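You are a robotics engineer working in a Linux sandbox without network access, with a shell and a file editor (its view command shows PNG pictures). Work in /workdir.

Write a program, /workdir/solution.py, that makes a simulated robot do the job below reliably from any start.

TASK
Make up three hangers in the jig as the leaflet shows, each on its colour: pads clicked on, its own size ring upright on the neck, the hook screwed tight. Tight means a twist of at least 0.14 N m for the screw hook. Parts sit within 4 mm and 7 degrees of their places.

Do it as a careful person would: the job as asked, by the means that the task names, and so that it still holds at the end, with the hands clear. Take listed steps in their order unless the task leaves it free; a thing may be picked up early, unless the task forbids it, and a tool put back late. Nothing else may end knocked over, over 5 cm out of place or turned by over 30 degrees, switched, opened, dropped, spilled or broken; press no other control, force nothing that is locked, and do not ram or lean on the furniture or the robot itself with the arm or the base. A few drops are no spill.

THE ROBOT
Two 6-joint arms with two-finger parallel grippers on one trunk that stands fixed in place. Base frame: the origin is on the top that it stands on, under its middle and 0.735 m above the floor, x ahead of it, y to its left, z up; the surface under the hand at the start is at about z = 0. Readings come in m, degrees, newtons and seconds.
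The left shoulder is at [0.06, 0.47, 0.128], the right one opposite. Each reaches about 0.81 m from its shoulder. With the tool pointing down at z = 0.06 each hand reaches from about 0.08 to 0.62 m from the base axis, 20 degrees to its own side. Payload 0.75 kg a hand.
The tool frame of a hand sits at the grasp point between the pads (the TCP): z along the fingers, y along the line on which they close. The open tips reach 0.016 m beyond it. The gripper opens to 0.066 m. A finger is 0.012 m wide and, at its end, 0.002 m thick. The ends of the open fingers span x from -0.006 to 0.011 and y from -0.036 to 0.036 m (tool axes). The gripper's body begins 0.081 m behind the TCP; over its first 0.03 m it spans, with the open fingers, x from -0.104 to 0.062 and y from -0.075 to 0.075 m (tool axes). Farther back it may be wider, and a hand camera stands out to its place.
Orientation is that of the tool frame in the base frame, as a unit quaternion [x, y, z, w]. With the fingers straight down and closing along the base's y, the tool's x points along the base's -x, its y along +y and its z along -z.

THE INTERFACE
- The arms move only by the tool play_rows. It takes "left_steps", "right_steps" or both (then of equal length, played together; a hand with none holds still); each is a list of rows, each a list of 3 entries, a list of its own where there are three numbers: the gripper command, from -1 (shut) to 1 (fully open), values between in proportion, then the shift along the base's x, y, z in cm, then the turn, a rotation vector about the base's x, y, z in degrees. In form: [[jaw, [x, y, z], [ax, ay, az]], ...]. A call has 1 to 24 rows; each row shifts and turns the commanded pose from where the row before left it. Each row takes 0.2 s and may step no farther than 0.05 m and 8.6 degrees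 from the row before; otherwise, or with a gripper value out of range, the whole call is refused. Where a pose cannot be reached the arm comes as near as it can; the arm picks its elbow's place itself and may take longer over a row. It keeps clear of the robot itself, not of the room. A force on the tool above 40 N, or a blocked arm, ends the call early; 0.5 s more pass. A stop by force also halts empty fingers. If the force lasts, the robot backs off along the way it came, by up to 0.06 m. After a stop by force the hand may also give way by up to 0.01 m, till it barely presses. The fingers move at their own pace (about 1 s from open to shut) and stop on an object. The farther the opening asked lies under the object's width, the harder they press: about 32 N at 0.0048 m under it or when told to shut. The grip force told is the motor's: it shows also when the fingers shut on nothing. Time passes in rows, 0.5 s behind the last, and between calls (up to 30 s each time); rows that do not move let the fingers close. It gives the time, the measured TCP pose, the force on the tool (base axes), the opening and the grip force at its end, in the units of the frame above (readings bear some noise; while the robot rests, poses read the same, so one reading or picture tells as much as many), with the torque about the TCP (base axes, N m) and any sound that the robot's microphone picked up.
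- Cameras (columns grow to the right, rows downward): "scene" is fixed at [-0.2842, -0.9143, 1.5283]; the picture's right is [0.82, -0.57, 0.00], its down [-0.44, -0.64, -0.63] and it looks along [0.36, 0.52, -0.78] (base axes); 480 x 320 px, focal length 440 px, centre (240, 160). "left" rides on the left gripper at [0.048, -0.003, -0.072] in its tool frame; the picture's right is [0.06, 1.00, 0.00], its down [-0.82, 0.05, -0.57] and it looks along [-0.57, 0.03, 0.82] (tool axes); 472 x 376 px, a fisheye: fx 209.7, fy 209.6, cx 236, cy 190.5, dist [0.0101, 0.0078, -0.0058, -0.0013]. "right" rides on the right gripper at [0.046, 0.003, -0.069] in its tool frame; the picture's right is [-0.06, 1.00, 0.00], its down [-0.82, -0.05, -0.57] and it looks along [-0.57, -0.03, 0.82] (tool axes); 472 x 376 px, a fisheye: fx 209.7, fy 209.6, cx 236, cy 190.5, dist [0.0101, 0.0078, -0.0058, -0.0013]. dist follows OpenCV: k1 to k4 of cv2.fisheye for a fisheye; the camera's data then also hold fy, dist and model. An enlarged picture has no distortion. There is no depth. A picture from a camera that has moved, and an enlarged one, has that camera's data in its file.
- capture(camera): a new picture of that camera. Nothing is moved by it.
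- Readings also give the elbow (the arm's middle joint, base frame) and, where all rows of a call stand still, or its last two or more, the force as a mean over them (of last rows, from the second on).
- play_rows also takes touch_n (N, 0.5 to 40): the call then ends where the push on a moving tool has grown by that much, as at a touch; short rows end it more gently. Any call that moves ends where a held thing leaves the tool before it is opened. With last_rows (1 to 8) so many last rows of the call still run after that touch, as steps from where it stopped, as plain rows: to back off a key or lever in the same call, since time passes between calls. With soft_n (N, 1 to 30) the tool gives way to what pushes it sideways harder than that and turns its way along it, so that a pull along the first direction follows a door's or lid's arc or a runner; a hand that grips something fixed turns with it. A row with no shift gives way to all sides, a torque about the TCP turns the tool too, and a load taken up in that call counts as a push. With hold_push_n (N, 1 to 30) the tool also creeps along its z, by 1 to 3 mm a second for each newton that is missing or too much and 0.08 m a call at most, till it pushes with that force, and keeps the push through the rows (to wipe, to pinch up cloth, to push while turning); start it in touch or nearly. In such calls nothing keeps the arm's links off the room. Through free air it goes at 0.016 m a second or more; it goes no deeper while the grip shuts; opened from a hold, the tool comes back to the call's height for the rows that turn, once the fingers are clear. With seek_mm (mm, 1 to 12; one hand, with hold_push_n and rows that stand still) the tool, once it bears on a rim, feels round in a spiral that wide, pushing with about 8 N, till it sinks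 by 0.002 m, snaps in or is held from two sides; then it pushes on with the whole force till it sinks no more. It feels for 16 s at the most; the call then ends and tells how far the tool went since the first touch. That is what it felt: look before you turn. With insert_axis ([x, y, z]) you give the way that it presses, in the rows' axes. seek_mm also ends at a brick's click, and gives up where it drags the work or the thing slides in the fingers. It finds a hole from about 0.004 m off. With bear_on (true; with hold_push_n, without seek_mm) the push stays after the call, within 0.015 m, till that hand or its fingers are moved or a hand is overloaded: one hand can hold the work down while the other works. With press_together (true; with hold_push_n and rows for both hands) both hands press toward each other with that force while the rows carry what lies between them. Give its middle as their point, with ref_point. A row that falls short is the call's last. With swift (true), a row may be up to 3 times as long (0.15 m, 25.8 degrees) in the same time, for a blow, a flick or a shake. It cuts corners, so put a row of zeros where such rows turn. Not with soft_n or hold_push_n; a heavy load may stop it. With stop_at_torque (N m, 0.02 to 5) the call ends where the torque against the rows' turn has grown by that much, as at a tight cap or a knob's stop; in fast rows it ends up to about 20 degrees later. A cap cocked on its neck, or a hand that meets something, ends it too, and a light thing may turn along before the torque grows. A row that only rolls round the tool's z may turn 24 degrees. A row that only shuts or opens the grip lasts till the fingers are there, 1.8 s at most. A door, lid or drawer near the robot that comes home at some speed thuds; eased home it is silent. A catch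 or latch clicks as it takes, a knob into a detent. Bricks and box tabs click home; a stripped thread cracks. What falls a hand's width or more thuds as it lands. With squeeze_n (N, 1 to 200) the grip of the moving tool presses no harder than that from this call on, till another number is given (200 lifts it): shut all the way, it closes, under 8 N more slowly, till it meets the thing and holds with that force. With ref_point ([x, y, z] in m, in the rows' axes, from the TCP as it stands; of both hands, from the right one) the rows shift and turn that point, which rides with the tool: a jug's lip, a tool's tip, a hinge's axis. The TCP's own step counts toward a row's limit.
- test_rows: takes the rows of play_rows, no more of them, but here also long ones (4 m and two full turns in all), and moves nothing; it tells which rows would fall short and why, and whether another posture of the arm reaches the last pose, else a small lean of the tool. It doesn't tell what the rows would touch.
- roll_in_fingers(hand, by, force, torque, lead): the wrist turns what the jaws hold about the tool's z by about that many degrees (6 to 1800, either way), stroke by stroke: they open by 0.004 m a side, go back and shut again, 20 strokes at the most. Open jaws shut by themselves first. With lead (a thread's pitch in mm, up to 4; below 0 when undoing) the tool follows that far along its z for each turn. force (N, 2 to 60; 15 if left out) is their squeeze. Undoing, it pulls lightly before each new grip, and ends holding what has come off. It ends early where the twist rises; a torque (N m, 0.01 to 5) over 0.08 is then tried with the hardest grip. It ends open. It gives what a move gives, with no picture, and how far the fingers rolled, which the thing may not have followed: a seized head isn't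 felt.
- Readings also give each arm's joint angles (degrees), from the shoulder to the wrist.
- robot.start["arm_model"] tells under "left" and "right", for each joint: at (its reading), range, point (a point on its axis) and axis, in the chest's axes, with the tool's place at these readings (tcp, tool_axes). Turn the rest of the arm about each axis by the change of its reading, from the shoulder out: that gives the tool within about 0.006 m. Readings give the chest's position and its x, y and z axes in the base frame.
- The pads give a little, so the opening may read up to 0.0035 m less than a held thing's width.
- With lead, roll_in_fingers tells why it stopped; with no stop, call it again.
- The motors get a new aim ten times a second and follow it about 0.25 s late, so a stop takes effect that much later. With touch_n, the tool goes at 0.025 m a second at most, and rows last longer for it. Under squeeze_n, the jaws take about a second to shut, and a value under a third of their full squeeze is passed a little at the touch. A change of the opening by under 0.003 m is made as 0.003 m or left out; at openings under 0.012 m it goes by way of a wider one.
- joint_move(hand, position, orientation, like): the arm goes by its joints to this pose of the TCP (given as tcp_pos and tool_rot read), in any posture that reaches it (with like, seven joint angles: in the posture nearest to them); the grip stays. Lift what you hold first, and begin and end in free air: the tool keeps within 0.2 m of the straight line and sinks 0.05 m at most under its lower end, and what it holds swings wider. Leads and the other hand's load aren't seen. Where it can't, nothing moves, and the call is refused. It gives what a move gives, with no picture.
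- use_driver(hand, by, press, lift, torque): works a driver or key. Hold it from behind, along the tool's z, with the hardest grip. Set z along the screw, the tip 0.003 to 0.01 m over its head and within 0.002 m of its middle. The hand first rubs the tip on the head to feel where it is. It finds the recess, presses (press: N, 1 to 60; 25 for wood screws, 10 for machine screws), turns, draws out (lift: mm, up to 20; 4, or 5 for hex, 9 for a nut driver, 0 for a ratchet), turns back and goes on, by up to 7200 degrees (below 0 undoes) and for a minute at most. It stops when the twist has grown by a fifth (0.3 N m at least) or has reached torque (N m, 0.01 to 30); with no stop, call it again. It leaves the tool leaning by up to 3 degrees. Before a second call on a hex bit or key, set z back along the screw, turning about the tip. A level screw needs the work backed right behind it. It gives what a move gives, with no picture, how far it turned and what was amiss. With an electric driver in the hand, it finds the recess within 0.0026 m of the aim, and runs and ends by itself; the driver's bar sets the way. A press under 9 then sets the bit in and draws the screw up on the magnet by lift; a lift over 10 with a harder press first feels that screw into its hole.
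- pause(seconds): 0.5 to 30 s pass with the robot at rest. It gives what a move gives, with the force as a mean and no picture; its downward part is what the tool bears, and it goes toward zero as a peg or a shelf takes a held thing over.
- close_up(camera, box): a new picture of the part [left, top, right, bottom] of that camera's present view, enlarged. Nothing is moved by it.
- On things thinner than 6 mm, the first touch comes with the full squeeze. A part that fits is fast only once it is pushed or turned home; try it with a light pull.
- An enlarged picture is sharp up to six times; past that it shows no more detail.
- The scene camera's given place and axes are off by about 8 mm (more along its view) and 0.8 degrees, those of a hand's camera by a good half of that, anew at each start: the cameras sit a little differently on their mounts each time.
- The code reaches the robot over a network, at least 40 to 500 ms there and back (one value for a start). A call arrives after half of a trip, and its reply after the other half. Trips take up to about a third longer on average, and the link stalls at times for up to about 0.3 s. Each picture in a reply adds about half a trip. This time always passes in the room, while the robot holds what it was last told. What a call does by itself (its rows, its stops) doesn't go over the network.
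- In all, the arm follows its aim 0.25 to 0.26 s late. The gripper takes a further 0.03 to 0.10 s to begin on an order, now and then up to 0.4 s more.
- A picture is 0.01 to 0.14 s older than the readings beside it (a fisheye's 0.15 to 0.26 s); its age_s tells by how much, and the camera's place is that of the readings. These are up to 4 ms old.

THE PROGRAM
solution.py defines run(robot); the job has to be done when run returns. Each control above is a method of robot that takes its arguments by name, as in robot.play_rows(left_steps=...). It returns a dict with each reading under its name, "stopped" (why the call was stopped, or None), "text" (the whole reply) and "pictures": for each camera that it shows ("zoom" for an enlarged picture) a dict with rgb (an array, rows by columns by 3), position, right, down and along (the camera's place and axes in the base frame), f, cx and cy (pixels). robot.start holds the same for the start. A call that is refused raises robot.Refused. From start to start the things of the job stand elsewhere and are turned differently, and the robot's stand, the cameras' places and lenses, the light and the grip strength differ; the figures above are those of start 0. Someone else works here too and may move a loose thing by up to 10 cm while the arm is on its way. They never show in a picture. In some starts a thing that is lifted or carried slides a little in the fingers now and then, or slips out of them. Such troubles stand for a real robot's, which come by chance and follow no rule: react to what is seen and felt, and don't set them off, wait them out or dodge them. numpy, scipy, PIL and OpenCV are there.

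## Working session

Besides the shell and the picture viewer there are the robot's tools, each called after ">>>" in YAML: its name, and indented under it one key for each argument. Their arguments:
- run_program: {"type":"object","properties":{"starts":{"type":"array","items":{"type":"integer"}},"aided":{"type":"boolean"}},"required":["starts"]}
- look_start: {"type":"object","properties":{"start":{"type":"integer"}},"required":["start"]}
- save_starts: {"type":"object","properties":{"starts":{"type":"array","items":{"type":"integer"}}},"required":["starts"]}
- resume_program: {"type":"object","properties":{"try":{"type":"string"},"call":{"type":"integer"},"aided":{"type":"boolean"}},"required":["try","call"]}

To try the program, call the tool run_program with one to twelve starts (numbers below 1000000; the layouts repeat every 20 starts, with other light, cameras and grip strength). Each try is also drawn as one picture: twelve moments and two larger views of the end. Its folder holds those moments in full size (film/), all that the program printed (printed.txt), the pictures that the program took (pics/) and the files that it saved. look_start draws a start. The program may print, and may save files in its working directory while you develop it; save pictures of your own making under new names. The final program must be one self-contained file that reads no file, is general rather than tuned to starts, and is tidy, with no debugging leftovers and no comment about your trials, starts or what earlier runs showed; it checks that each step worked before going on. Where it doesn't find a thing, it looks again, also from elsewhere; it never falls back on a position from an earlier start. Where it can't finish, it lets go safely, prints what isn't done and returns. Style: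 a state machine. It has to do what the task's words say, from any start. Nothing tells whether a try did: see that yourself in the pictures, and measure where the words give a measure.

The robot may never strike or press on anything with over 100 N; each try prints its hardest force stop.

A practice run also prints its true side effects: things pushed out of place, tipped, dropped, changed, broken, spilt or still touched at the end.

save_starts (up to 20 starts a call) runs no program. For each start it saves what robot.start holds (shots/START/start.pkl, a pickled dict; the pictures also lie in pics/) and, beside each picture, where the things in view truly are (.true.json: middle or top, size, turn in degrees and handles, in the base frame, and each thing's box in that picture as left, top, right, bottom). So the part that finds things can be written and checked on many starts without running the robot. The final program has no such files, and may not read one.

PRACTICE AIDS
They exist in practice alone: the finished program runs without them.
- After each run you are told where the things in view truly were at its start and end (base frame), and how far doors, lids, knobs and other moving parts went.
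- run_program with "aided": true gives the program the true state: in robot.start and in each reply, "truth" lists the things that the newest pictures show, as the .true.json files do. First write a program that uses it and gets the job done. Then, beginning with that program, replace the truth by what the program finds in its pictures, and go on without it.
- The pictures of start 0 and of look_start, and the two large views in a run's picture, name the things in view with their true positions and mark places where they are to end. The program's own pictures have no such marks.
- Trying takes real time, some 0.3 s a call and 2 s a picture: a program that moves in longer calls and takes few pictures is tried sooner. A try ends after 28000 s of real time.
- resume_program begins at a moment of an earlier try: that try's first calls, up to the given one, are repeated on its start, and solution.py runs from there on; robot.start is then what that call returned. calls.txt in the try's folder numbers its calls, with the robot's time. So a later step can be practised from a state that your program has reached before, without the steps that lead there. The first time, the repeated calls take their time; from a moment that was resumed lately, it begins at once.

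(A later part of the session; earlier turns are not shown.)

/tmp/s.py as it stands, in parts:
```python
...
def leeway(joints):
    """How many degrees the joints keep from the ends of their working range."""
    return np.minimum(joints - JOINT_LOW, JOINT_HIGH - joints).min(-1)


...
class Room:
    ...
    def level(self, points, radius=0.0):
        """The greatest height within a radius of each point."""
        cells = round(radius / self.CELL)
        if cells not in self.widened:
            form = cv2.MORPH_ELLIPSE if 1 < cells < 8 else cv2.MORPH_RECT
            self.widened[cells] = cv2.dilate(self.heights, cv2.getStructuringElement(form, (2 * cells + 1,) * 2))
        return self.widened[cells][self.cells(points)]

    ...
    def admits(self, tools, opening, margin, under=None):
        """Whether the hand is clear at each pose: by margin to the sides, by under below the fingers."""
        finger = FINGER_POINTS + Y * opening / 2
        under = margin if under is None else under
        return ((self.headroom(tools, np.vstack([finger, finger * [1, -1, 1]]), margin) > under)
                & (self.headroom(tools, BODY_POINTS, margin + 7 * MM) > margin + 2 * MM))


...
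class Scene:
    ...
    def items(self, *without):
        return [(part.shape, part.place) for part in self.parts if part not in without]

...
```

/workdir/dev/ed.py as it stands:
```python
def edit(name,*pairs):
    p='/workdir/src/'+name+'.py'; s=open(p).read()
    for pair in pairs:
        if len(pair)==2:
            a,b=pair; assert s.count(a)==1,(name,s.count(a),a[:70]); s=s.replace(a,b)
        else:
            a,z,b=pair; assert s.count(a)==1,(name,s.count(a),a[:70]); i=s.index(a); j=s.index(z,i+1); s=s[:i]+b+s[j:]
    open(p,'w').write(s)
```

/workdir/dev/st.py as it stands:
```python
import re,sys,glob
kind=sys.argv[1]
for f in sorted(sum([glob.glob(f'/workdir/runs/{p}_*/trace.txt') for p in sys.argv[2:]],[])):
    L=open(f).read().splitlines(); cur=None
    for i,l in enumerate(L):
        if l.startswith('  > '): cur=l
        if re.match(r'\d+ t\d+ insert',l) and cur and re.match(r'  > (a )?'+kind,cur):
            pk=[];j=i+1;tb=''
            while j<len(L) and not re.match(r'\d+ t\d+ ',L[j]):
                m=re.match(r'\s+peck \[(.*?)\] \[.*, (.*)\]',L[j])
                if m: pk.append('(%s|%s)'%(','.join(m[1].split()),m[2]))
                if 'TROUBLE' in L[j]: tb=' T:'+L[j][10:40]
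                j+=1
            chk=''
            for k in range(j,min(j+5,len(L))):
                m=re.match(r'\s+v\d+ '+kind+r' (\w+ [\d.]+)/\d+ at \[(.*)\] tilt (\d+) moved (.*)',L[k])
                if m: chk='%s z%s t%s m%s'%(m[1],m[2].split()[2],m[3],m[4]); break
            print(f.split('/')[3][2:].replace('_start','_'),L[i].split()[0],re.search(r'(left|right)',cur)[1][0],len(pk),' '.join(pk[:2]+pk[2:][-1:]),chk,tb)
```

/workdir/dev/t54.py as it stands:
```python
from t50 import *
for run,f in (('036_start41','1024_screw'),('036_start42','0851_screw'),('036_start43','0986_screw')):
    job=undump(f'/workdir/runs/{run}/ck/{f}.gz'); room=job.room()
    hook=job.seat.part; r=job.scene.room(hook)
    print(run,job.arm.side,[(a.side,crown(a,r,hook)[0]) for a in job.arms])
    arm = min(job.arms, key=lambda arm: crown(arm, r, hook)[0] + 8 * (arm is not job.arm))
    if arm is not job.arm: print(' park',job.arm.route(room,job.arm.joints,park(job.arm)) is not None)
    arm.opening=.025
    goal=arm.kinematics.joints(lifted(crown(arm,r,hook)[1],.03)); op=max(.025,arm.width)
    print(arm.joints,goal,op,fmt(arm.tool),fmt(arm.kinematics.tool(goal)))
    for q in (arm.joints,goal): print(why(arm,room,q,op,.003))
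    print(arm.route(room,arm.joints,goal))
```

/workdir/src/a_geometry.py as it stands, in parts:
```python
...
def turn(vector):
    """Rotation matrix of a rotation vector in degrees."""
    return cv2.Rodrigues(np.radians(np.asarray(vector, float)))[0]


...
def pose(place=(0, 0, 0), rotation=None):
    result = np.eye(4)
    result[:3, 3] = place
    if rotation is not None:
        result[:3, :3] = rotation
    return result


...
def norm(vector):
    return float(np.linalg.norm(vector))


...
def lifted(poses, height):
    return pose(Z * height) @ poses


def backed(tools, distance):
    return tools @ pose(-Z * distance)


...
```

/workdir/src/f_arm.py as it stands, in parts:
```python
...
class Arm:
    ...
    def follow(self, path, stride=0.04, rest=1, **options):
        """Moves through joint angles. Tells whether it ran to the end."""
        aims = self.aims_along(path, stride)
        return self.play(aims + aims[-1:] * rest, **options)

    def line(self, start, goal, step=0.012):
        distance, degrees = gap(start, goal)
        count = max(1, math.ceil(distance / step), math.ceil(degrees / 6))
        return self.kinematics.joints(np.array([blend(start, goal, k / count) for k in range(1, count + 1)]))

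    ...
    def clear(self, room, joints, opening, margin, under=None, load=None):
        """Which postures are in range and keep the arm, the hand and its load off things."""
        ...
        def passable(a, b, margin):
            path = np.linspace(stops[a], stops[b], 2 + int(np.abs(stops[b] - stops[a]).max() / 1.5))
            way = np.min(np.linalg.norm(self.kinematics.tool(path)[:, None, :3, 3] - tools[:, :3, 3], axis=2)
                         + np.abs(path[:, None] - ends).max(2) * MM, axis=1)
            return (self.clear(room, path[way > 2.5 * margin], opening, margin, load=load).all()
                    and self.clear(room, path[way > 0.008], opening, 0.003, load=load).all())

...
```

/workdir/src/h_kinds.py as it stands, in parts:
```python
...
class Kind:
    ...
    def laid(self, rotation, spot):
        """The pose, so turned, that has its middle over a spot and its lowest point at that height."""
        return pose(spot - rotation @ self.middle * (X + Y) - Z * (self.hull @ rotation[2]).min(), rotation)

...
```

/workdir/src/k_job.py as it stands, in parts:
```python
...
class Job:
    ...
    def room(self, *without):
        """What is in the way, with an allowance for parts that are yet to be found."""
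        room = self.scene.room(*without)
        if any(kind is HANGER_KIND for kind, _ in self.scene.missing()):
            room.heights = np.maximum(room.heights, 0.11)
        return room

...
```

```bash
cd /workdir/dev; cat > e1.py <<'EOF'
from ed import edit
edit('f_arm',
('''    def clear(self, room, joints, opening, margin, under=None, load=None):''','''    def clear(self, room, joints, opening, margin, under=None, load=None, girth=0.04):'''),
('''room.level(limb, 0.04)).min(-1) > 0.04''','''room.level(limb, girth)).min(-1) > girth'''),
('''        def passable(a, b, margin):''','''        def passable(a, b, margin, girth):'''),
('''            return (self.clear(room, path[way > 2.5 * margin], opening, margin, load=load).all()
                    and self.clear(room, path[way > 0.008], opening, 0.003, load=load).all())

        for margin in (0.035, 0.02, 0.008, 0.003):''',
'''            midway, throughout = path[way > max(2.5 * margin, 0.008)], path[way > 0.008]
            return (self.clear(room, midway, opening, margin, None, load, girth).all()
                    and self.clear(room, throughout, opening, min(margin, 0.003), None, load, 0.65 * girth).all())

        for margin, girth in ((0.035, 0.04), (0.02, 0.04), (0.008, 0.04), (0.003, 0.03), (0, 0.02)):'''),
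('''if not passable(a, b, margin):''','''if not passable(a, b, margin, girth):'''),
('''        if not self.clear(room, self.joints, max(self.opening, self.width), 0.02):
            self.follow(self.line(self.tool, pose(Z * 0.02) @ self.tool @ pose(-Z * 0.02)))
''','''        for _ in range(3):
            path = self.line(self.tool, lifted(backed(self.tool, 0.015), 0.015))
            if room.admits(self.tool, max(self.opening, self.width), 0.02) or leeway(path).min() < -4:
                break
            self.follow(path)
'''))
edit('j_plan',
('''def rest_places(room, ground, kind, spots=5):''','''def propped_places(room, ground):
    """Poses of a pad on its side, in which the board's edge keeps it from rolling onto its dome."""
    on_side = PAD_KIND.laid(turn(X * 90), Y * 10.6 * MM)
    places = [pose((x * MM, y * MM, 0), turn(Z * yaw)) @ on_side for x, y, yaw in EDGE_SPOTS]
    return [place for place in places
            if (room.level(put(place, PAD_KIND.points), 0.03) == ground.level(put(place, PAD_KIND.points), 0.03)).all()]


def rest_places(room, ground, kind, spots=5):'''),
('''        for rest in kind.rests[:2]:''','''        for rest in kind.rests[:1 if kind is PAD_KIND else 2]:'''),
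('''    return np.reshape(sum(places[:spots], []), (-1, 4, 4))''','''    return np.reshape(sum(places[:spots], propped_places(room, ground) if kind is PAD_KIND else []), (-1, 4, 4))'''),
('''(0, 330), (-225, 200), (-235, -300)]) * MM
''','''(0, 330), (-225, 200), (-235, -300)]) * MM
EDGE_SPOTS = [*((-BOARD[0], y, 90) for y in (-340, -220, -110, 110, 220, 340)),
              *((x, end * BOARD[1], 90 - end * 90) for x in (-100, -30, 40) for end in (-1, 1))]
'''))
edit('k_job',
('''doubt = 0.05 + (0.1 + gap(wider.place, expected)[1] / 300) * (part.kind is HOOK_KIND)''','''doubt = 0.05 + gap(wider.place, expected)[1] / 300 + 0.1 * (part.kind is HOOK_KIND)'''))
EOF
python3 e1.py; python3 t54.py; cd ..; for r in 43 55; do grep -n -B6 "ring.* is off by" runs/036_start$r/trace.txt | cut -c1-160; done; python3 dev/st.py ring 036 | cut -c1-150
```

```text
036_start41 right [('left', 4), ('right', 22)]
 park True
[  8.  -27.8 108.3   0.1  98.9   8. ] [ -62.2   23.7   56.3    0.2   94.9 -154.1] 0.0653 [-101.5  459.7  271.8] [  -2 -180    1] [-81.6   1.2 231.2] [ 127 -126    6]
limb [342. 221. 241. 251. 411. 471. 432.] fingers 250 body 338
limb [203. 377. 376. 378. 319. 233. 194.] fingers 183 body 114
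[[ -62.2   23.7   56.3    0.2   94.9 -154.1]]
036_start42 right [('left', 0), ('right', 34)]
 park True
[  7.9 -28.  108.3  -0.1  99.5   7.6] [ -59.5   17.6   66.1    1.2   96.6 -148.8] 0.0655 [-103.4  407.4  270.9] [  0 180  -2] [-80.8   0.9 231.4] [ 127 -128    0]
limb [343. 220. 240. 250. 410. 459. 420.] fingers 245 body 325
limb [214. 347. 400. 386. 229. 233. 194.] fingers 184 body 115
[[ -59.5   17.6   66.1    1.2   96.6 -148.8]]
036_start43 right [('left', 16), ('right', 12)]
[ 85.5  24.6  83.  -51.6  74.3 -76.2] [ 64.   23.8  57.    0.   86.2 -28.9] 0.03 [-118.7    0.7  154.3] [-161    7  -75] [-81.9  -1.  231.2] [-120  119    6]
limb [ 199.  374.  338.  319. -599. -617.  258.] fingers 111 body 128
limb [201. 377. 386. 395. 337. 228. 190.] fingers 89 body 115
[[ 69.6  16.   47.6  -8.9  60.4 -42.9]
 [ 64.   23.8  57.    0.   86.2 -28.9]]
375-    v165 ring ok 0.70/156 at [-79.3   1.4 120. ] tilt 4 moved 1.2/5
376-    v166 ring ok 0.72/157 at [-79.3   1.4 120. ] tilt 4 moved 1.2/5
377-    peck [-1.1  0.9  9.5] [0.8, 1.1, 2.4] 0.0257
378-571 t811 check
379-    v167 follow True [-79.5  -0.5  31. ] lean 0.4 0.79
380-    v168 ring ok 0.73/146 at [-79.   -0.4 110.3] tilt 8 moved 0.9/8
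381:  TROUBLE the ring of the yellow hanger is off by 0.9 mm and 8 degrees
382:check: the ring of the yellow hanger is off by 0.9 mm and 8 degrees
299-    peck [-0.3  0.3  8.8] [1.0, 1.6, 2.3] 0.0242
300-    v121 ring ok 0.75/165 at [ -0.6  -0.2 117.7] tilt 6 moved 2.4/6
301-    peck [-1.7 -0.7  7.2] [1.0, 1.6, 2.3] 0.0242
302-475 t624 check
303-    v122 follow True [ 0.1 -0.1 31. ] lean 0.3 0.82
304-    v123 ring ok 0.94/143 at [ -0.6   0.3 110. ] tilt 10 moved 2.3/10
305:  TROUBLE the ring of the red hanger is off by 2.3 mm and 10 degrees
306:check: the ring of the red hanger is off by 2.3 mm and 10 degrees
6_41 468 l 3 (1.6,-1.3,15.5|3.8) (0.9,0.,7.2|0.6) (-0.7,0.8,6.9|0.6) ok 0.87 z109.9 t1 m0.9/1 
6_41 495 r 2 (-0.1,0.6,8.4|2.5) (-0.1,0.6,8.5|2.5) ok 0.70 z110.5 t0 m0.9/1 
6_41 515 r 2 (-0.3,1.,11.5|0.2) (-0.3,1.,11.5|0.2) ok 0.72 z109.6 t0 m1.4/1 
6_42 500 r 5 (2.4,-0.2,15.9|7.0) (3.7,0.7,16.5|8.2) (0.5,-0.1,7.1|3.3) ok 0.83 z109.9 t0 m1.9/2 
6_42 535 r 2 (1.8,-0.8,7.9|1.7) (1.7,0.7,7.4|1.7) ok 0.71 z110.1 t1 m1.6/2 
6_42 556 r 2 (0.1,-1.4,8.2|2.5) (-0.,-1.5,8.3|2.5) ok 0.75 z109.8 t1 m1.4/2 
6_43 517 r 2 (0.,0.,8.9|2.2) (0.,0.1,8.9|2.2) ok 0.70 z110.2 t1 m1.2/2 
6_43 538 r 3 (0.3,2.3,16.3|7.8) (-1.,0.9,7.5|1.8) (-1.2,0.9,7.8|1.8) ok 0.75 z110.5 t0 m1.2/1 
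6_43 563 r 2 (-0.,1.3,9.8|2.4) (-1.1,0.9,9.5|2.4) ok 0.73 z110.3 t8 m0.9/8 
6_43 585 r 3 (2.3,1.5,15.5|13.5) (0.3,0.8,9.1|1.8) (0.3,0.8,9.2|1.8) ok 0.66 z109.6 t0 m1.2/0 
6_44 469 r 3 (5.2,0.,15.5|8.5) (-1.6,0.2,6.9|2.8) (0.4,2.1,6.1|2.8) ok 0.69 z110.3 t1 m0.5/1 
6_44 496 r 2 (-0.9,0.3,7.7|2.6) (-1.,0.2,7.8|2.6) ok 0.82 z109.9 t0 m1.3/1 
6_44 517 r 2 (-0.3,-0.8,6.|0.7) (2.,0.3,4.6|0.7) ok 0.71 z110.2 t1 m1.8/2 
6_45 441 r 2 (0.5,-0.9,7.5|2.2) (0.6,-0.3,7.4|2.2) ok 0.79 z110.2 t0 m1.4/0 
6_45 461 r 2 (0.2,-0.7,4.8|-0.7) (0.2,-0.7,4.8|-0.7) ok 0.84 z110.8 t0 m1.1/0 
6_45 481 r 6 (2.8,0.3,16.|13.0) (3.2,0.2,15.8|9.2) (-1.4,-0.3,8.1|2.4) ok 0.85 z110.3 t2 m0.8/2 
6_46 444 r 6 (4.5,-0.2,16.9|10.4) (3.,0.4,16.6|8.4) (-1.,-0.,7.8|2.9) ok 0.76 z110.3 t0 m1.3/1 
6_46 490 l 2 (0.4,-0.5,8.4|2.7) (0.4,-0.4,8.5|2.7) ok 0.71 z110.2 t1 m0.6/1 
6_46 530 r 3 (0.7,1.,15.8|3.7) (0.1,0.4,11.1|1.7) (-1.1,-0.1,10.|1.7) ok 0.88 z110.2 t2 m1.1/3 
6_49 460 r 3 (4.5,1.4,16.6|9.8) (0.9,0.7,8.4|1.9) (0.9,0.9,8.4|1.9) ok 0.80 z110. t0 m1.5/2 
6_49 489 r 7 (2.5,1.4,15.9|10.2) (1.1,2.1,16.1|8.7) (0.3,-0.6,7.3|3.1) ok 0.66 z110.8 t0 m1.4/1 
6_49 535 r 2 (0.5,0.5,7.3|2.4) (0.3,0.3,7.4|2.4) ok 0.79 z109.9 t0 m0.9/2 
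6_50 511 r 6 (2.6,0.9,16.9|7.0) (1.,2.6,16.8|10.0) (0.3,-0.5,8.1|2.5) ok 0.77 z110.2 t0 m1.3/2 
6_50 555 r 23 (0.3,2.1,16.1|5.3) (-0.1,3.2,16.4|6.6) (-1.8,0.8,16.6|8.3) ok 0.91 z54. t90 m0.1/0  T:the ring does not enter
6_50 692 r 4 (1.8,2.2,16.3|10.0) (2.9,1.8,16.6|8.5) (0.9,-0.7,7.8|2.6) ok 0.79 z110.3 t0 m1.1/1 
6_50 722 r 4 (2.2,0.4,16.3|2.5) (1.7,3.9,16.5|11.0) (0.8,-0.7,8.8|3.1) ok 0.74 z109.9 t0 m1.5/1 
6_55 435 r 3 (5.4,1.,16.3|11.1) (0.7,-0.3,9.2|2.3) (0.6,-0.3,9.2|2.3) ok 0.75 z110.1 t0 m0.7/0 
6_55 467 r 2 (-0.3,0.3,8.8|2.3) (-1.7,-0.7,7.2|2.3) ok 0.94 z110. t10 m2.3/10 
6_55 490 r 14 (3.6,2.2,16.2|11.9) (2.,2.8,16.6|12.2) (1.2,-0.6,9.1|2.5) ok 0.79 z110.8 t0 m0.4/1 
6_55 575 r 6 (1.,3.4,16.1|10.8) (2.5,0.9,15.5|9.8) (2.,1.,8.1|2.6) ok 0.74 z110.1 t0 m1.0/1 
6_57 446 l 2 (0.1,-0.3,7.9|1.8) (0.,-0.3,7.9|1.8) ok 0.65 z110. t1 m0.9/2 
6_57 466 l 4 (3.5,-1.6,16.5|13.4) (4.7,-0.4,15.9|10.1) (0.6,-0.4,8.8|2.0) ok 0.87 z110.3 t0 m0.6/1 
6_57 497 r 4 (2.6,2.8,15.7|11.1) (-0.8,3.5,16.3|12.0) (-1.,-0.6,8.1|3.0) ok 0.82 z110.1 t0 m1.4/0 
```

```bash
cd /workdir; cat dev/t55.py; python3 dev/st.py hook 036 | cut -c1-150
```

```text
import numpy as np,glob,collections
np.set_printoptions(suppress=True,precision=2,linewidth=200)
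G=collections.defaultdict(list)
for f in glob.glob('/workdir/runs/036_*/slides.txt'):
    for l in open(f):
        p=l.split(); G[p[2],p[3]].append(list(map(float,p[4:])))
for k,v in sorted(G.items()):
    v=np.array(v); r=v[:,6:8]/np.linalg.norm(v[:,6:8],axis=1)[:,None]
    e=np.column_stack([(v[:,3:5]*r).sum(1),v[:,4]*r[:,0]-v[:,3]*r[:,1],v[:,5]])
    if len(v)>15: print(k,len(v),'dz %.0f'%np.median(v[:,2]),'rad/tan/z med',np.median(e,0),'sd',e.std(0),'q',np.median(v[:,9:15],0))
6_41 535 r 2 (1.4,0.3,6.1|6.9) (0.7,0.3,6.2|6.9) ok 0.74 z148.8 t1 m1.1/2 
6_41 645 r 12 (1.7,2.6,11.9|7.8) (1.6,2.,11.8|7.8) (1.3,0.5,6.8|4.6) ok 0.51 z148.7 t1 m0.8/1 
6_41 813 r 22 (3.3,4.,11.3|11.0) (-1.1,2.7,10.6|1.9) (2.6,1.6,11.|9.2) ok 0.81 z49.9 t101 m1.0/3  T:the hook does not enter
6_41 950 r 15 (1.8,2.,10.8|11.3) (1.8,1.2,10.2|12.6) (3.2,0.1,4.7|4.2) ok 0.54 z148.2 t1 m1.0/1 
6_42 577 r 5 (2.9,-1.2,11.8|6.8) (-0.6,0.5,11.5|6.6) (-0.,-0.4,5.2|4.2) ok 0.79 z148.7 t1 m0.9/1 
6_42 696 r 2 (2.7,0.4,7.1|3.7) (1.9,0.4,7.8|3.7) ok 0.52 z148.8 t0 m2.0/0 
6_42 802 r 10 (2.3,2.2,10.5|11.5) (2.2,2.2,10.5|9.8) (1.5,1.5,5.2|6.2) ok 0.55 z148.5 t1 m2.5/1 
6_43 611 r 3 (3.4,2.7,11.9|11.2) (1.1,0.3,5.6|5.9) (0.4,0.4,5.9|5.9) ok 0.54 z148.8 t2 m0.6/2 
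6_43 744 r 20 (2.2,1.2,11.8|11.3) (1.6,-0.2,12.2|8.9) (2.9,0.2,7.2|10.1) ok 0.40 z148.9 t0 m0.4/1 
6_43 952 r 7 (1.9,0.4,11.5|9.7) (0.9,0.2,10.8|8.2) (0.2,0.,5.4|3.9) ok 0.53 z148.4 t1 m1.3/1 
6_44 555 l 4 (2.5,-0.8,12.|9.3) (2.7,-0.3,11.9|9.2) (1.6,0.2,5.5|5.3) ok 0.71 z148.5 t2 m1.4/2 
6_44 669 r 2 (0.7,-0.1,6.|5.6) (1.,0.1,5.9|5.6) ok 0.61 z149.1 t0 m0.5/0 
6_44 774 l 2 (0.5,0.3,5.|4.0) (0.4,0.2,5.1|4.0) ok 0.54 z148.3 t0 m1.1/179 
6_45 538 r 2 (0.3,0.9,7.|7.3) (0.9,1.5,6.8|7.3) NO 0.37 z149.1 t0 m1.4/1 
6_45 656 r 2 (0.8,-0.5,5.8|5.0) (0.4,-0.6,5.8|5.0) ok 0.65 z149.3 t1 m0.3/1 
6_45 778 r 2 (0.9,0.9,5.7|6.8) (1.1,0.9,5.9|6.8) ok 0.58 z148.7 t0 m0.7/0 
6_46 556 r 4 (2.3,2.4,12.2|8.4) (1.5,1.8,12.2|8.2) (1.8,0.2,6.1|6.0) ok 0.70 z149.4 t1 m1.4/2 
6_46 671 r 7 (1.4,1.5,12.1|7.8) (1.6,0.7,11.9|6.9) (1.3,0.7,5.7|4.4) ok 0.49 z149. t0 m1.0/1 
6_46 827 r 2 (0.9,-0.1,5.2|5.3) (1.7,-0.4,5.5|5.3) ok 0.62 z148.9 t0 m0.9/0 
6_49 571 r 4 (1.9,3.,11.9|8.3) (1.6,1.9,11.7|7.7) (2.4,0.6,6.1|4.5) ok 0.76 z149.1 t1 m1.0/2 
6_49 688 r 2 (-0.2,-0.4,5.5|6.2) (-0.1,-0.5,5.8|6.2) ok 0.62 z148.9 t0 m1.3/1 
6_49 867 l 7 (1.4,-0.3,11.9|11.3) (2.,-1.8,11.9|11.1) (4.,-0.4,7.2|7.3) ok 0.59 z148.5 t0 m0.7/1 
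6_50 771 l 2 (-0.,0.1,5.6|3.8) (1.4,0.1,5.5|3.8) ok 0.65 z148.7 t0 m0.6/1 
6_50 875 r 4 (1.7,2.,11.6|8.9) (-0.4,2.7,11.8|8.4) (1.1,0.8,6.3|4.5) ok 0.51 z148.7 t0 m1.1/1 
6_50 1006 l 2 (1.1,0.3,6.|9.2) (0.7,0.2,6.|9.2) ok 0.51 z149.5 t1 m1.1/1 
6_55 616 r 2 (2.2,0.3,6.7|7.8) (0.8,-0.3,6.5|7.8) ok 0.59 z149.2 t0 m0.4/0 
6_55 720 r 4 (1.5,1.6,11.5|9.9) (0.6,1.3,11.8|7.2) (1.,0.,5.3|4.2) ok 0.61 z148.4 t0 m1.4/0 
6_55 845 r 2 (0.3,0.5,5.5|3.6) (0.5,0.4,5.6|3.6) ok 0.51 z148.7 t1 m0.8/1 
6_57 528 l 5 (1.7,-0.8,12.1|9.6) (1.9,-2.5,11.7|9.6) (1.,0.4,5.6|5.1) ok 0.68 z148.9 t1 m0.4/3 
6_57 647 r 2 (0.6,0.2,5.9|4.1) (1.1,0.3,5.9|4.1) ok 0.52 z148.9 t1 m0.7/1 
6_57 917 l 8 (5.7,0.1,14.1|14.9) (3.1,-0.2,13.9|11.6) (2.4,2.1,9.|8.0) NO 0.29 z149.1 t2 m1.2/83 
```

```bash
cd /workdir; python3 dev/t55.py; awk '$1>813 && $1<870 && $3=="insert"{print $1,$4,"|",$5,$6,$7,"| err",$8,$9,$10,"| q",$14,$15,$16,$17,$18,$19,"| dq",$26,$27,$28,$29,$30,$31}' runs/036_start41/slides.txt; awk '$1==816' runs/036_start41/slides.txt;  grep -n -A40 "^813 t" runs/036_start41/trace.txt | cut -c1-130
```

```text
('grasp', '3') 398 dz -14 rad/tan/z med [0.92 0.08 0.11] sd [0.85 1.26 0.89] q [ 0.01  0.   -0.07  0.01 -0.22 -0.03]
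('grasp', '9') 199 dz 35 rad/tan/z med [ 0.38 -0.02 -0.32] sd [0.84 0.73 1.02] q [-0.    0.09 -0.09 -0.01 -0.03 -0.05]
('insert', '13') 418 dz -16 rad/tan/z med [ 2.05 -0.23  7.25] sd [1.35 1.29 3.27] q [-0.02 -0.25 -0.49 -0.07  0.1  -0.11]
('insert', '16') 279 dz 16 rad/tan/z med [ 0.24  0.47 -1.38] sd [1.04 1.34 1.48] q [ 0.04  0.17 -0.12  0.06  0.02 -0.07]
('insert', '23') 32 dz -7 rad/tan/z med [-0.07 -0.15 -0.46] sd [0.56 0.64 0.89] q [-0.02  0.01  0.05 -0.   -0.03  0.01]
('insert', '9') 430 dz -7 rad/tan/z med [ 0.56  0.22 -0.56] sd [1.07 1.24 1.78] q [-0.    0.09 -0.16  0.09 -0.04 -0.05]
('let_go', '4') 200 dz 34 rad/tan/z med [ 0.11  0.17 -0.63] sd [0.81 0.8  1.22] q [ 0.01  0.1  -0.06  0.02  0.02 -0.01]
('press', '17') 57 dz -25 rad/tan/z med [ 0.64 -0.1   0.07] sd [0.72 0.56 0.91] q [ 0.   -0.01 -0.03 -0.02 -0.17 -0.02]
('press', '27') 57 dz 44 rad/tan/z med [ 0.21  0.13 -0.09] sd [0.76 0.82 1.23] q [-0.   -0.07  0.12 -0.01 -0.17 -0.04]
('put_down', '4') 47 dz -18 rad/tan/z med [ 0.72  0.04 -0.12] sd [0.97 0.97 1.  ] q [ 0.01  0.06 -0.04  0.01 -0.19 -0.05]
('put_down', '5') 47 dz -13 rad/tan/z med [1.42 0.02 1.42] sd [0.93 0.86 1.04] q [ 0.02 -0.11 -0.17  0.03 -0.01 -0.04]
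('screw', '20') 314 dz -24 rad/tan/z med [ 0.26  0.06 -0.46] sd [1.28 1.32 2.14] q [ 0.01  0.05 -0.02 -0.05 -0.06  0.03]
('screw', '29') 314 dz 25 rad/tan/z med [-0.19 -0.02 -0.84] sd [1.19 0.49 2.37] q [-0.01 -0.01  0.16  0.   -0.11  0.05]
816 9 | 2.55 -0.74 -8.53 | err -1.2 2.46 -1.84 | q 0.108 0.453 -0.519 0.217 -0.042 -0.407 | dq -0.3 -0.4 2.43 -0.52 -2.44 0.99
817 13 | 1.25 -2.46 -20.66 | err 3.18 3.88 7.68 | q -0.142 0.319 -1.752 -0.37 0.567 -1.026 | dq -0.11 0.57 3.13 -0.96 -2.48 3.13
818 16 | -3.25 -3.87 22.82 | err 1.14 2.75 -2.8 | q -0.139 1.043 -1.4 0.369 0.518 -0.725 | dq 0.14 -1.64 -1.9 1.35 2.89 -2.68
821 9 | -3.89 -3.03 -4.36 | err -0.56 3.25 -3.17 | q -0.015 0.906 -1.189 0.575 0.289 -0.24 | dq 0.68 -1.15 3.42 -1.69 -1.77 2.34
822 13 | 0.62 -3.25 -19.33 | err -1.08 2.57 7.13 | q 0.049 -0.295 -1.008 0.528 0.312 -0.313 | dq 0.01 0.16 3.74 -1.34 -2.75 3.0
823 16 | 0.99 -2.57 23.37 | err -1.22 2.49 -1.21 | q 0.067 0.701 -1.181 0.537 0.561 -0.85 | dq -0.05 -1.08 -2.57 0.48 3.07 -3.44
826 9 | 1.51 -2.87 -7.6 | err -0.48 3.19 -0.85 | q -0.029 0.73 -1.336 0.617 0.397 -0.51 | dq 0.0 0.1 1.61 -0.99 -0.65 2.22
827 13 | 0.55 -3.2 -21.65 | err 1.79 4.11 7.61 | q -0.033 0.313 -1.807 -0.198 0.668 -0.984 | dq 0.03 0.33 3.89 -1.34 -2.85 3.26
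828 16 | -1.93 -3.56 22.89 | err -0.16 3.26 -1.8 | q -0.027 1.008 -1.593 0.526 0.651 -0.872 | dq 0.05 -1.57 -1.97 1.17 2.76 -2.82
831 9 | 0.43 -2.99 -5.99 | err -0.27 4.36 -0.66 | q -0.05 0.921 -1.719 0.73 0.443 -0.85 | dq 0.05 -1.83 4.8 -1.61 -3.84 2.07
832 13 | 0.34 -4.36 -21.84 | err 0.43 3.55 7.04 | q 0.006 0.054 -1.41 0.162 0.456 -0.657 | dq 0.05 0.2 4.2 -1.57 -2.84 3.66
833 16 | -1.0 -4.16 23.46 | err -0.65 3.42 -1.75 | q 0.062 0.995 -1.517 0.427 0.66 -0.58 | dq 0.04 -1.66 -1.8 0.93 2.79 -3.06
836 9 | -0.19 -3.42 -6.38 | err 0.12 3.15 2.62 | q -0.061 0.308 -1.164 0.437 0.175 -0.544 | dq 0.12 -0.36 2.1 -0.88 -0.91 1.98
837 13 | -0.05 -3.15 -25.12 | err 2.27 4.52 7.24 | q -0.032 0.229 -1.441 -0.547 0.236 -0.758 | dq 0.06 0.82 3.63 -1.25 -2.56 3.35
838 16 | -1.42 -4.35 23.26 | err -1.85 3.64 -0.48 | q 0.214 0.706 -1.197 0.259 0.408 -0.735 | dq -0.07 -1.62 -2.12 1.63 2.99 -3.17
841 9 | 2.77 -4.46 -7.5 | err -0.7 3.97 -1.76 | q -0.009 0.904 -1.485 0.734 0.385 -0.749 | dq -0.31 -1.43 4.21 -1.25 -3.25 2.04
842 13 | 0.77 -3.97 -20.74 | err 2.19 3.61 7.1 | q -0.114 0.014 -1.177 -0.246 0.12 -0.621 | dq 0.01 0.28 3.89 -1.66 -2.73 3.61
843 16 | -3.21 -3.01 23.4 | err 0.75 2.2 -1.41 | q -0.12 0.695 -1.067 0.418 0.354 -0.844 | dq 0.23 -1.45 -2.35 1.49 3.22 -3.25
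846 9 | 0.0 -1.57 -6.75 | err 0.26 3.69 1.99 | q -0.115 0.499 -1.463 0.705 0.28 -0.753 | dq 0.1 -0.53 2.57 -1.22 -1.96 2.65
847 13 | -0.28 -3.69 -24.49 | err 1.4 4.27 6.88 | q -0.027 0.198 -1.484 -0.127 0.35 -0.841 | dq 0.12 0.7 3.84 -1.67 -2.59 3.65
848 16 | -1.06 -5.46 23.62 | err -1.35 3.07 -3.5 | q 0.144 0.915 -1.018 0.325 0.384 -0.489 | dq -0.04 -2.0 -1.44 1.36 2.67 -3.0
851 9 | 0.95 -3.79 -5.33 | err 0.6 1.74 -1.02 | q -0.102 0.707 -1.183 0.442 0.597 -0.554 | dq 0.13 1.11 -0.63 -0.54 2.05 1.63
852 13 | -0.62 -1.74 -21.48 | err 2.95 3.61 7.63 | q -0.047 0.419 -1.77 -0.648 0.844 -0.786 | dq 0.11 0.45 3.6 -1.23 -2.91 3.39
853 16 | -2.3 -2.41 22.87 | err -1.15 3.11 -3.52 | q 0.06 0.763 -0.849 0.465 0.059 -0.524 | dq -0.02 -1.65 -2.08 1.74 2.42 -3.26
856 9 | 2.52 -2.51 -4.86 | err -1.05 2.99 -0.4 | q -0.014 0.59 -1.294 0.834 0.373 -0.697 | dq 0.21 0.17 1.62 -2.31 -0.42 2.59
857 13 | 1.03 -2.99 -22.1 | err 3.05 4.63 7.66 | q -0.097 0.335 -1.665 -0.617 0.36 -0.863 | dq 0.02 0.59 3.65 -1.6 -2.59 3.56
858 16 | -4.39 -5.12 22.84 | err 1.02 2.36 -1.97 | q -0.118 0.77 -1.049 0.259 0.271 -0.737 | dq 0.23 -2.02 -1.39 1.62 2.73 -2.86
861 9 | -3.3 -0.45 -6.48 | err 0.11 3.44 5.85 | q -0.12 -0.055 -1.293 0.684 0.026 -0.926 | dq 0.96 0.01 2.56 -3.04 -1.0 3.43
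862 16 | 1.31 -4.04 2.15 | err -1.05 1.03 -0.49 | q 0.066 0.403 -0.774 0.432 0.517 -1.34 | dq -0.05 -0.42 0.56 -0.45 0.57 -0.17
865 9 | 1.9 -2.82 -7.46 | err 0.74 3.0 2.46 | q -0.094 0.397 -1.256 0.321 0.257 -0.707 | dq -0.3 -0.45 2.15 -0.22 -1.59 2.41
866 13 | -0.71 -3.01 -24.96 | err 3.38 3.84 7.55 | q -0.136 0.23 -1.42 -0.71 0.336 -0.836 | dq 0.1 0.87 3.49 -1.12 -2.35 3.63
867 16 | -4.11 -2.34 22.95 | err 0.29 1.19 -2.83 | q -0.129 0.439 -0.461 0.499 -0.028 -0.627 | dq 0.23 -1.58 -2.24 1.82 2.75 -3.26
816 right insert 9 2.55 -0.74 -8.53 -1.2 2.46 -1.84 214.55 508.71 26.24 0.108 0.453 -0.519 0.217 -0.042 -0.407 80.83 32.82 67.24 -43.58 73.76 -96.58 -0.3 -0.4 2.43 -0.52 -2.44 0.99
484:813 t1163 insert
485-    v207 hook ok 0.54/237 at [-82.3   1.5 177.7] tilt 0 moved 0.3/1
486-    v208 hook ok 0.54/237 at [-82.3   1.5 177.7] tilt 0 moved 0.3/1
487-    v209 follow False [-79.5   0.8  31. ] lean 0.1 0.78
488-    peck [ 3.3  4.  11.3] [-0.7, 3.0, 11.0] 0.0181
489-    v210 hook ok 0.41/237 at [-76.6   3.8 173.3] tilt 1 moved 1.9/1
490-    v211 hook ok 0.55/240 at [-77.3   3.7 174.4] tilt 3 moved 0.3/3
491-    v212 follow True [-80.4   0.8  31. ] lean 0.2 0.70
492-    peck [-1.1  2.7 10.6] [0.0, 1.5, 1.9] 0.0184
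493-    v213 hook ok 0.57/243 at [-82.2   3.4 176.6] tilt 1 moved 0.8/1
494-    v214 hook ok 0.55/242 at [-82.8   3.2 177. ] tilt 2 moved 2.1/2
495-    v215 follow False [-80.4   0.8  31. ] lean 0.2 0.70
496-    peck [ 1.9  3.7 11.2] [-1.1, 2.0, 9.7] 0.0184
497-    v216 hook ok 0.50/241 at [-80.5   4.3 174.9] tilt 1 moved 0.4/2
498-    v217 hook ok 0.53/244 at [-80.7   4.2 175.7] tilt 2 moved 0.6/2
499-    v218 follow False [-80.4   0.8  31. ] lean 0.2 0.70
500-    peck [ 0.9  4.3 10.6] [0.3, 0.7, 5.4] 0.0184
501-    v219 hook ok 0.47/243 at [-81.5   4.2 175.5] tilt 0 moved 0.2/1
502-    v220 hook ok 0.50/242 at [-82.    3.9 175.8] tilt 2 moved 1.6/3
503-    v221 follow False [-80.4   0.8  31. ] lean 0.2 0.70
504-    peck [ 1.4  4.5 10.9] [-0.2, -0.7, 8.7] 0.0181
505-    v222 hook ok 0.42/244 at [-82.5   4.7 176.5] tilt 1 moved 0.2/1
506-    v223 hook ok 0.50/245 at [-83.1   4.3 177.2] tilt 3 moved 1.8/3
507-    v224 follow False [-80.4   0.8  31. ] lean 0.2 0.70
508-    peck [ 3.2  3.2 10.7] [-0.3, 0.8, 6.7] 0.0184
509-    v225 hook ok 0.39/247 at [-80.    3.3 175.8] tilt 1 moved 0.2/1
510-    v226 hook ok 0.47/246 at [-80.2   3.  176.4] tilt 2 moved 1.2/4
511-    v227 follow True [-79.9   0.2  31. ] lean 0.0 0.51
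512-    peck [ 1.1  5.6 10.5] [-0.5, -3.0, 7.2] 0.0184
513-    v228 hook ok 0.47/243 at [-81.3   3.2 174.4] tilt 1 moved 0.9/3
514-    v229 hook ok 0.46/245 at [-81.5   3.2 174.5] tilt 2 moved 1.4/3
515-    v230 follow False [-79.9   0.2  31. ] lean 0.0 0.51
516-    peck [ 2.4  2.4 11.3] [-0.6, 3.1, 11.9] 0.0181
517-    v231 hook ok 0.53/246 at [-80.4   3.5 173.6] tilt 2 moved 0.2/2
518-    v232 hook ok 0.53/247 at [-80.4   3.5 173.6] tilt 2 moved 0.2/2
519-    v233 follow False [-79.9   0.2  31. ] lean 0.0 0.51
520-    peck [ 4.5  5.2 11.4] [-0.3, 4.3, 11.3] 0.0181
521-    v234 hook ok 0.54/249 at [-77.9   2.7 175.1] tilt 2 moved 0.1/2
522-    v235 hook ok 0.54/247 at [-77.9   2.7 175.1] tilt 2 moved 0.1/2
523-    v236 follow True [-80.3   1.6  31. ] lean 0.1 0.79
524-    v237 hook ok 0.53/248 at [-81.5   2.9 176.7] tilt 1 moved 0.3/1
```

```bash
cd /workdir; cat > dev/t56.py <<'EOF'
import numpy as np,glob,collections
np.set_printoptions(suppress=True,precision=2,linewidth=200)
def load(f):
    R=[]
    for l in open(f):
        p=l.split(); v=np.array(list(map(float,p[4:]))); r=v[6:8]/np.linalg.norm(v[6:8])
        R.append((int(p[0]),p[1],p[2],p[3],np.array([v[3:5]@r,v[4]*r[0]-v[3]*r[1],v[5]]),v))
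    return R
P=collections.defaultdict(list)
for f in sorted(glob.glob('/workdir/runs/036_*/slides.txt')):
    R=load(f)
    for a,b in zip(R,R[1:]):
        if b[0]-a[0]<=4 and a[1]==b[1]: P[a[2],a[3],b[2],b[3]].append((a[4],b[4],a[5],b[5]))
    H=[x for x in R if x[2:4]==('insert','9')]
    for a,b in zip(H,H[1:]):
        if b[0]-a[0]<=7: P['hover','hover'].append((a[4],b[4],a[5],b[5]))
for k,v in P.items():
    if len(v)<30: continue
    a=np.array([x[0] for x in v]); b=np.array([x[1] for x in v])
    for name,sel in (('all',np.ones(len(a),bool)),('free',b[:,2]<2)):
        if sel.sum()<15: continue
        out=[]
        for j in range(2):
            s,c=np.polyfit(a[sel,j],b[sel,j],1); out.append('slope %.2f c %.2f sd %.2f>%.2f'%(s,c,b[sel,j].std(),(b[sel,j]-s*a[sel,j]-c).std()))
        print(k,name,sel.sum(),' | '.join(out))
EOF
python3 dev/t56.py; awk '$1>770 && $1<818 {print $1,$2,$3,$4,"| err",$8,$9,$10,"| q",$14,$15,$16,$17,$18,$19}' runs/036_start41/slides.txt; awk '$1>928 && $1<975 {print $1,$2,$3,$4,"| err",$8,$9,$10,"| q",$14,$15,$16,$17,$18,$19}' runs/036_start41/slides.txt; sed -n '800,816p' runs/036_start41/calls.txt | cut -c1-170
```

```text
('grasp', '3', 'grasp', '3') all 199 slope 0.53 c 0.57 sd 0.80>0.65 | slope 0.81 c 0.03 sd 1.31>0.89
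('grasp', '3', 'grasp', '3') free 196 slope 0.56 c 0.52 sd 0.80>0.62 | slope 0.80 c 0.04 sd 1.30>0.88
('grasp', '3', 'grasp', '9') all 199 slope 0.54 c -0.18 sd 0.84>0.71 | slope 0.05 c 0.02 sd 0.73>0.73
('grasp', '3', 'grasp', '9') free 198 slope 0.54 c -0.18 sd 0.84>0.72 | slope 0.05 c 0.02 sd 0.73>0.73
('insert', '9', 'insert', '13') all 418 slope 0.85 c 1.44 sd 1.35>1.04 | slope 0.36 c -0.34 sd 1.29>1.22
('insert', '9', 'insert', '13') free 105 slope 0.54 c 0.44 sd 0.69>0.54 | slope 0.27 c -0.11 sd 0.58>0.55
('insert', '13', 'let_go', '4') all 60 slope 0.41 c -0.03 sd 0.75>0.69 | slope 0.03 c 0.17 sd 0.71>0.71
('insert', '13', 'let_go', '4') free 60 slope 0.41 c -0.03 sd 0.75>0.69 | slope 0.03 c 0.17 sd 0.71>0.71
('let_go', '4', 'grasp', '3') all 34 slope 0.20 c 0.70 sd 0.84>0.84 | slope -0.09 c 0.06 sd 1.00>0.99
('let_go', '4', 'grasp', '3') free 33 slope 0.24 c 0.63 sd 0.82>0.81 | slope -0.08 c 0.07 sd 1.01>1.01
('insert', '13', 'insert', '16') all 267 slope 0.57 c -1.22 sd 1.05>0.88 | slope 0.22 c 0.62 sd 1.33>1.29
('insert', '13', 'insert', '16') free 267 slope 0.57 c -1.22 sd 1.05>0.88 | slope 0.22 c 0.62 sd 1.33>1.29
('insert', '16', 'insert', '9') all 277 slope 0.67 c 0.57 sd 1.12>0.88 | slope 0.63 c 0.07 sd 1.37>1.07
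('insert', '16', 'insert', '9') free 247 slope 0.70 c 0.47 sd 1.04>0.77 | slope 0.60 c 0.11 sd 1.33>1.08
('put_down', '4', 'put_down', '5') all 47 slope 0.58 c 0.88 sd 0.93>0.74 | slope 0.78 c 0.03 sd 0.86>0.39
('put_down', '4', 'put_down', '5') free 39 slope 0.65 c 0.78 sd 0.95>0.72 | slope 0.76 c 0.00 sd 0.83>0.29
('put_down', '5', 'let_go', '4') all 47 slope 0.58 c -0.21 sd 0.90>0.72 | slope -0.05 c 0.10 sd 0.65>0.65
('put_down', '5', 'let_go', '4') free 47 slope 0.58 c -0.21 sd 0.90>0.72 | slope -0.05 c 0.10 sd 0.65>0.65
('insert', '13', 'insert', '23') all 32 slope 0.56 c -0.03 sd 0.56>0.45 | slope 0.54 c -0.12 sd 0.64>0.52
('insert', '13', 'insert', '23') free 31 slope 0.51 c -0.04 sd 0.54>0.45 | slope 0.54 c -0.12 sd 0.65>0.53
('insert', '23', 'let_go', '4') all 32 slope 0.53 c -0.35 sd 0.72>0.65 | slope 0.10 c 0.04 sd 1.03>1.03
('insert', '23', 'let_go', '4') free 32 slope 0.53 c -0.35 sd 0.72>0.65 | slope 0.10 c 0.04 sd 1.03>1.03
('screw', '20', 'screw', '29') all 286 slope 0.85 c -0.43 sd 1.24>0.62 | slope 0.09 c 0.00 sd 0.50>0.48
('screw', '20', 'screw', '29') free 277 slope 0.85 c -0.42 sd 1.24>0.63 | slope 0.09 c -0.01 sd 0.50>0.48
('screw', '29', 'screw', '20') all 288 slope 0.79 c 0.38 sd 1.33>0.90 | slope 0.60 c 0.12 sd 1.37>1.33
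('screw', '29', 'screw', '20') free 266 slope 0.79 c 0.36 sd 1.32>0.89 | slope 0.56 c 0.12 sd 1.35>1.32
('hover', 'hover') all 277 slope 0.55 c 0.30 sd 1.12>0.95 | slope 0.51 c 0.20 sd 1.37>1.17
('hover', 'hover') free 247 slope 0.50 c 0.25 sd 1.04>0.90 | slope 0.49 c 0.25 sd 1.33>1.16
774 left screw 29 | err -1.83 2.34 3.68 | q -0.005 -0.637 0.313 -0.021 0.31 0.008
776 left screw 20 | err -2.27 1.66 -1.83 | q -0.032 -0.396 0.935 -0.168 -0.213 -0.436
781 left screw 29 | err 0.3 -0.52 -3.23 | q -0.007 0.523 -0.306 0.001 0.312 -0.025
791 right grasp 3 | err 0.93 0.65 2.1 | q 0.16 -0.362 0.147 -0.178 -0.426 0.115
792 right grasp 3 | err 0.33 0.95 -0.14 | q 0.235 -0.165 0.304 -0.227 -0.647 0.298
795 right grasp 9 | err 0.42 -0.3 -0.81 | q -0.036 -0.004 0.195 0.035 -0.428 -0.063
799 right put_down 4 | err 1.55 2.42 1.63 | q -0.0 0.133 -0.582 0.13 0.154 -0.078
800 right put_down 5 | err 2.04 2.88 1.65 | q 0.029 0.225 -0.754 0.041 0.24 -0.396
802 right let_go 4 | err -0.36 2.89 0.57 | q 0.275 0.319 -0.596 0.085 0.316 0.296
806 right grasp 3 | err 1.95 1.78 0.24 | q 0.192 0.235 -0.645 -0.242 0.01 0.412
807 right grasp 3 | err 2.29 1.67 0.5 | q 0.198 0.041 -0.532 -0.262 -0.261 0.141
810 right grasp 9 | err 2.61 0.43 -1.4 | q -0.011 0.473 -0.645 -0.414 -0.016 0.225
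816 right insert 9 | err -1.2 2.46 -1.84 | q 0.108 0.453 -0.519 0.217 -0.042 -0.407
817 right insert 13 | err 3.18 3.88 7.68 | q -0.142 0.319 -1.752 -0.37 0.567 -1.026
929 right insert 9 | err -0.99 3.69 -1.57 | q 0.039 0.782 -1.347 0.66 0.266 -0.7
930 right insert 13 | err 1.96 4.02 7.31 | q -0.046 0.289 -1.605 -0.389 0.562 -0.997
931 right insert 16 | err 0.79 0.98 -1.18 | q -0.108 0.6 -0.948 0.37 0.527 -0.725
936 right put_down 4 | err -0.93 1.65 -1.2 | q 0.185 0.061 0.115 -0.027 -0.335 0.19
937 right put_down 5 | err -0.4 1.97 0.01 | q 0.082 -0.076 -0.043 0.227 -0.351 -0.21
939 right let_go 4 | err -0.38 0.22 -0.74 | q 0.04 0.037 0.082 0.001 -0.121 -0.014
943 right grasp 3 | err -0.78 1.05 -1.48 | q 0.083 0.14 -0.079 0.263 -0.184 0.33
944 right grasp 3 | err -1.91 1.45 -1.38 | q 0.248 0.057 0.041 0.301 -0.147 0.331
947 right grasp 9 | err -0.7 -0.15 -0.2 | q 0.027 0.058 -0.182 0.448 0.265 -0.431
953 right insert 9 | err -0.05 0.88 -1.08 | q -0.122 0.078 -0.154 0.506 -0.233 -0.105
954 right insert 13 | err 1.6 1.85 7.15 | q 0.057 -0.339 -0.352 -0.845 -0.092 0.05
955 right insert 16 | err -2.63 0.44 -1.03 | q 0.29 -0.037 0.259 -0.03 -0.051 0.28
958 right insert 9 | err -0.56 0.3 -1.96 | q -0.003 0.07 0.138 0.222 -0.209 0.362
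959 right insert 13 | err 1.66 1.08 6.51 | q 0.077 -0.308 -0.226 -0.978 0.042 -0.079
960 right insert 16 | err -1.29 0.28 -1.69 | q 0.099 0.244 -0.204 0.22 0.251 -0.237
963 right insert 9 | err -0.05 1.54 -1.83 | q -0.076 0.491 -0.698 0.473 0.188 -0.335
964 right insert 13 | err 3.24 1.5 6.43 | q -0.187 -0.059 -0.84 -0.494 0.26 -0.335
965 right insert 16 | err -0.44 -0.31 -1.87 | q 0.058 0.095 0.205 -0.066 -0.017 0.444
968 right insert 9 | err -1.17 0.88 -1.74 | q 0.018 0.11 -0.07 0.448 -0.171 -0.163
969 right insert 13 | err 1.99 1.4 6.67 | q -0.013 -0.356 -0.249 -0.814 -0.105 -0.07
970 right insert 16 | err -0.84 0.56 -0.89 | q 0.047 0.247 -0.374 0.282 0.271 -0.246
973 right insert 9 | err -0.04 0.41 0.75 | q -0.049 0.032 -0.307 0.275 0.116 0.054
974 right insert 13 | err 1.78 0.75 6.58 | q -0.035 -0.305 -0.427 -0.548 0.227 -0.169
800 1143.9 s play_rows
801 1145.0 s play_rows
802 1146.4 s play_rows
803 1149.1 s play_rows
804 1149.2 s capture
805 1149.3 s close_up
806 1150.8 s play_rows
807 1152.3 s play_rows
808 1153.5 s play_rows
809 1154.4 s play_rows
810 1155.9 s play_rows
811 1155.9 s close_up
812 1161.6 s play_rows
813 1163.4 s play_rows
814 1163.5 s capture
815 1163.6 s close_up
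816 1165.2 s play_rows
```

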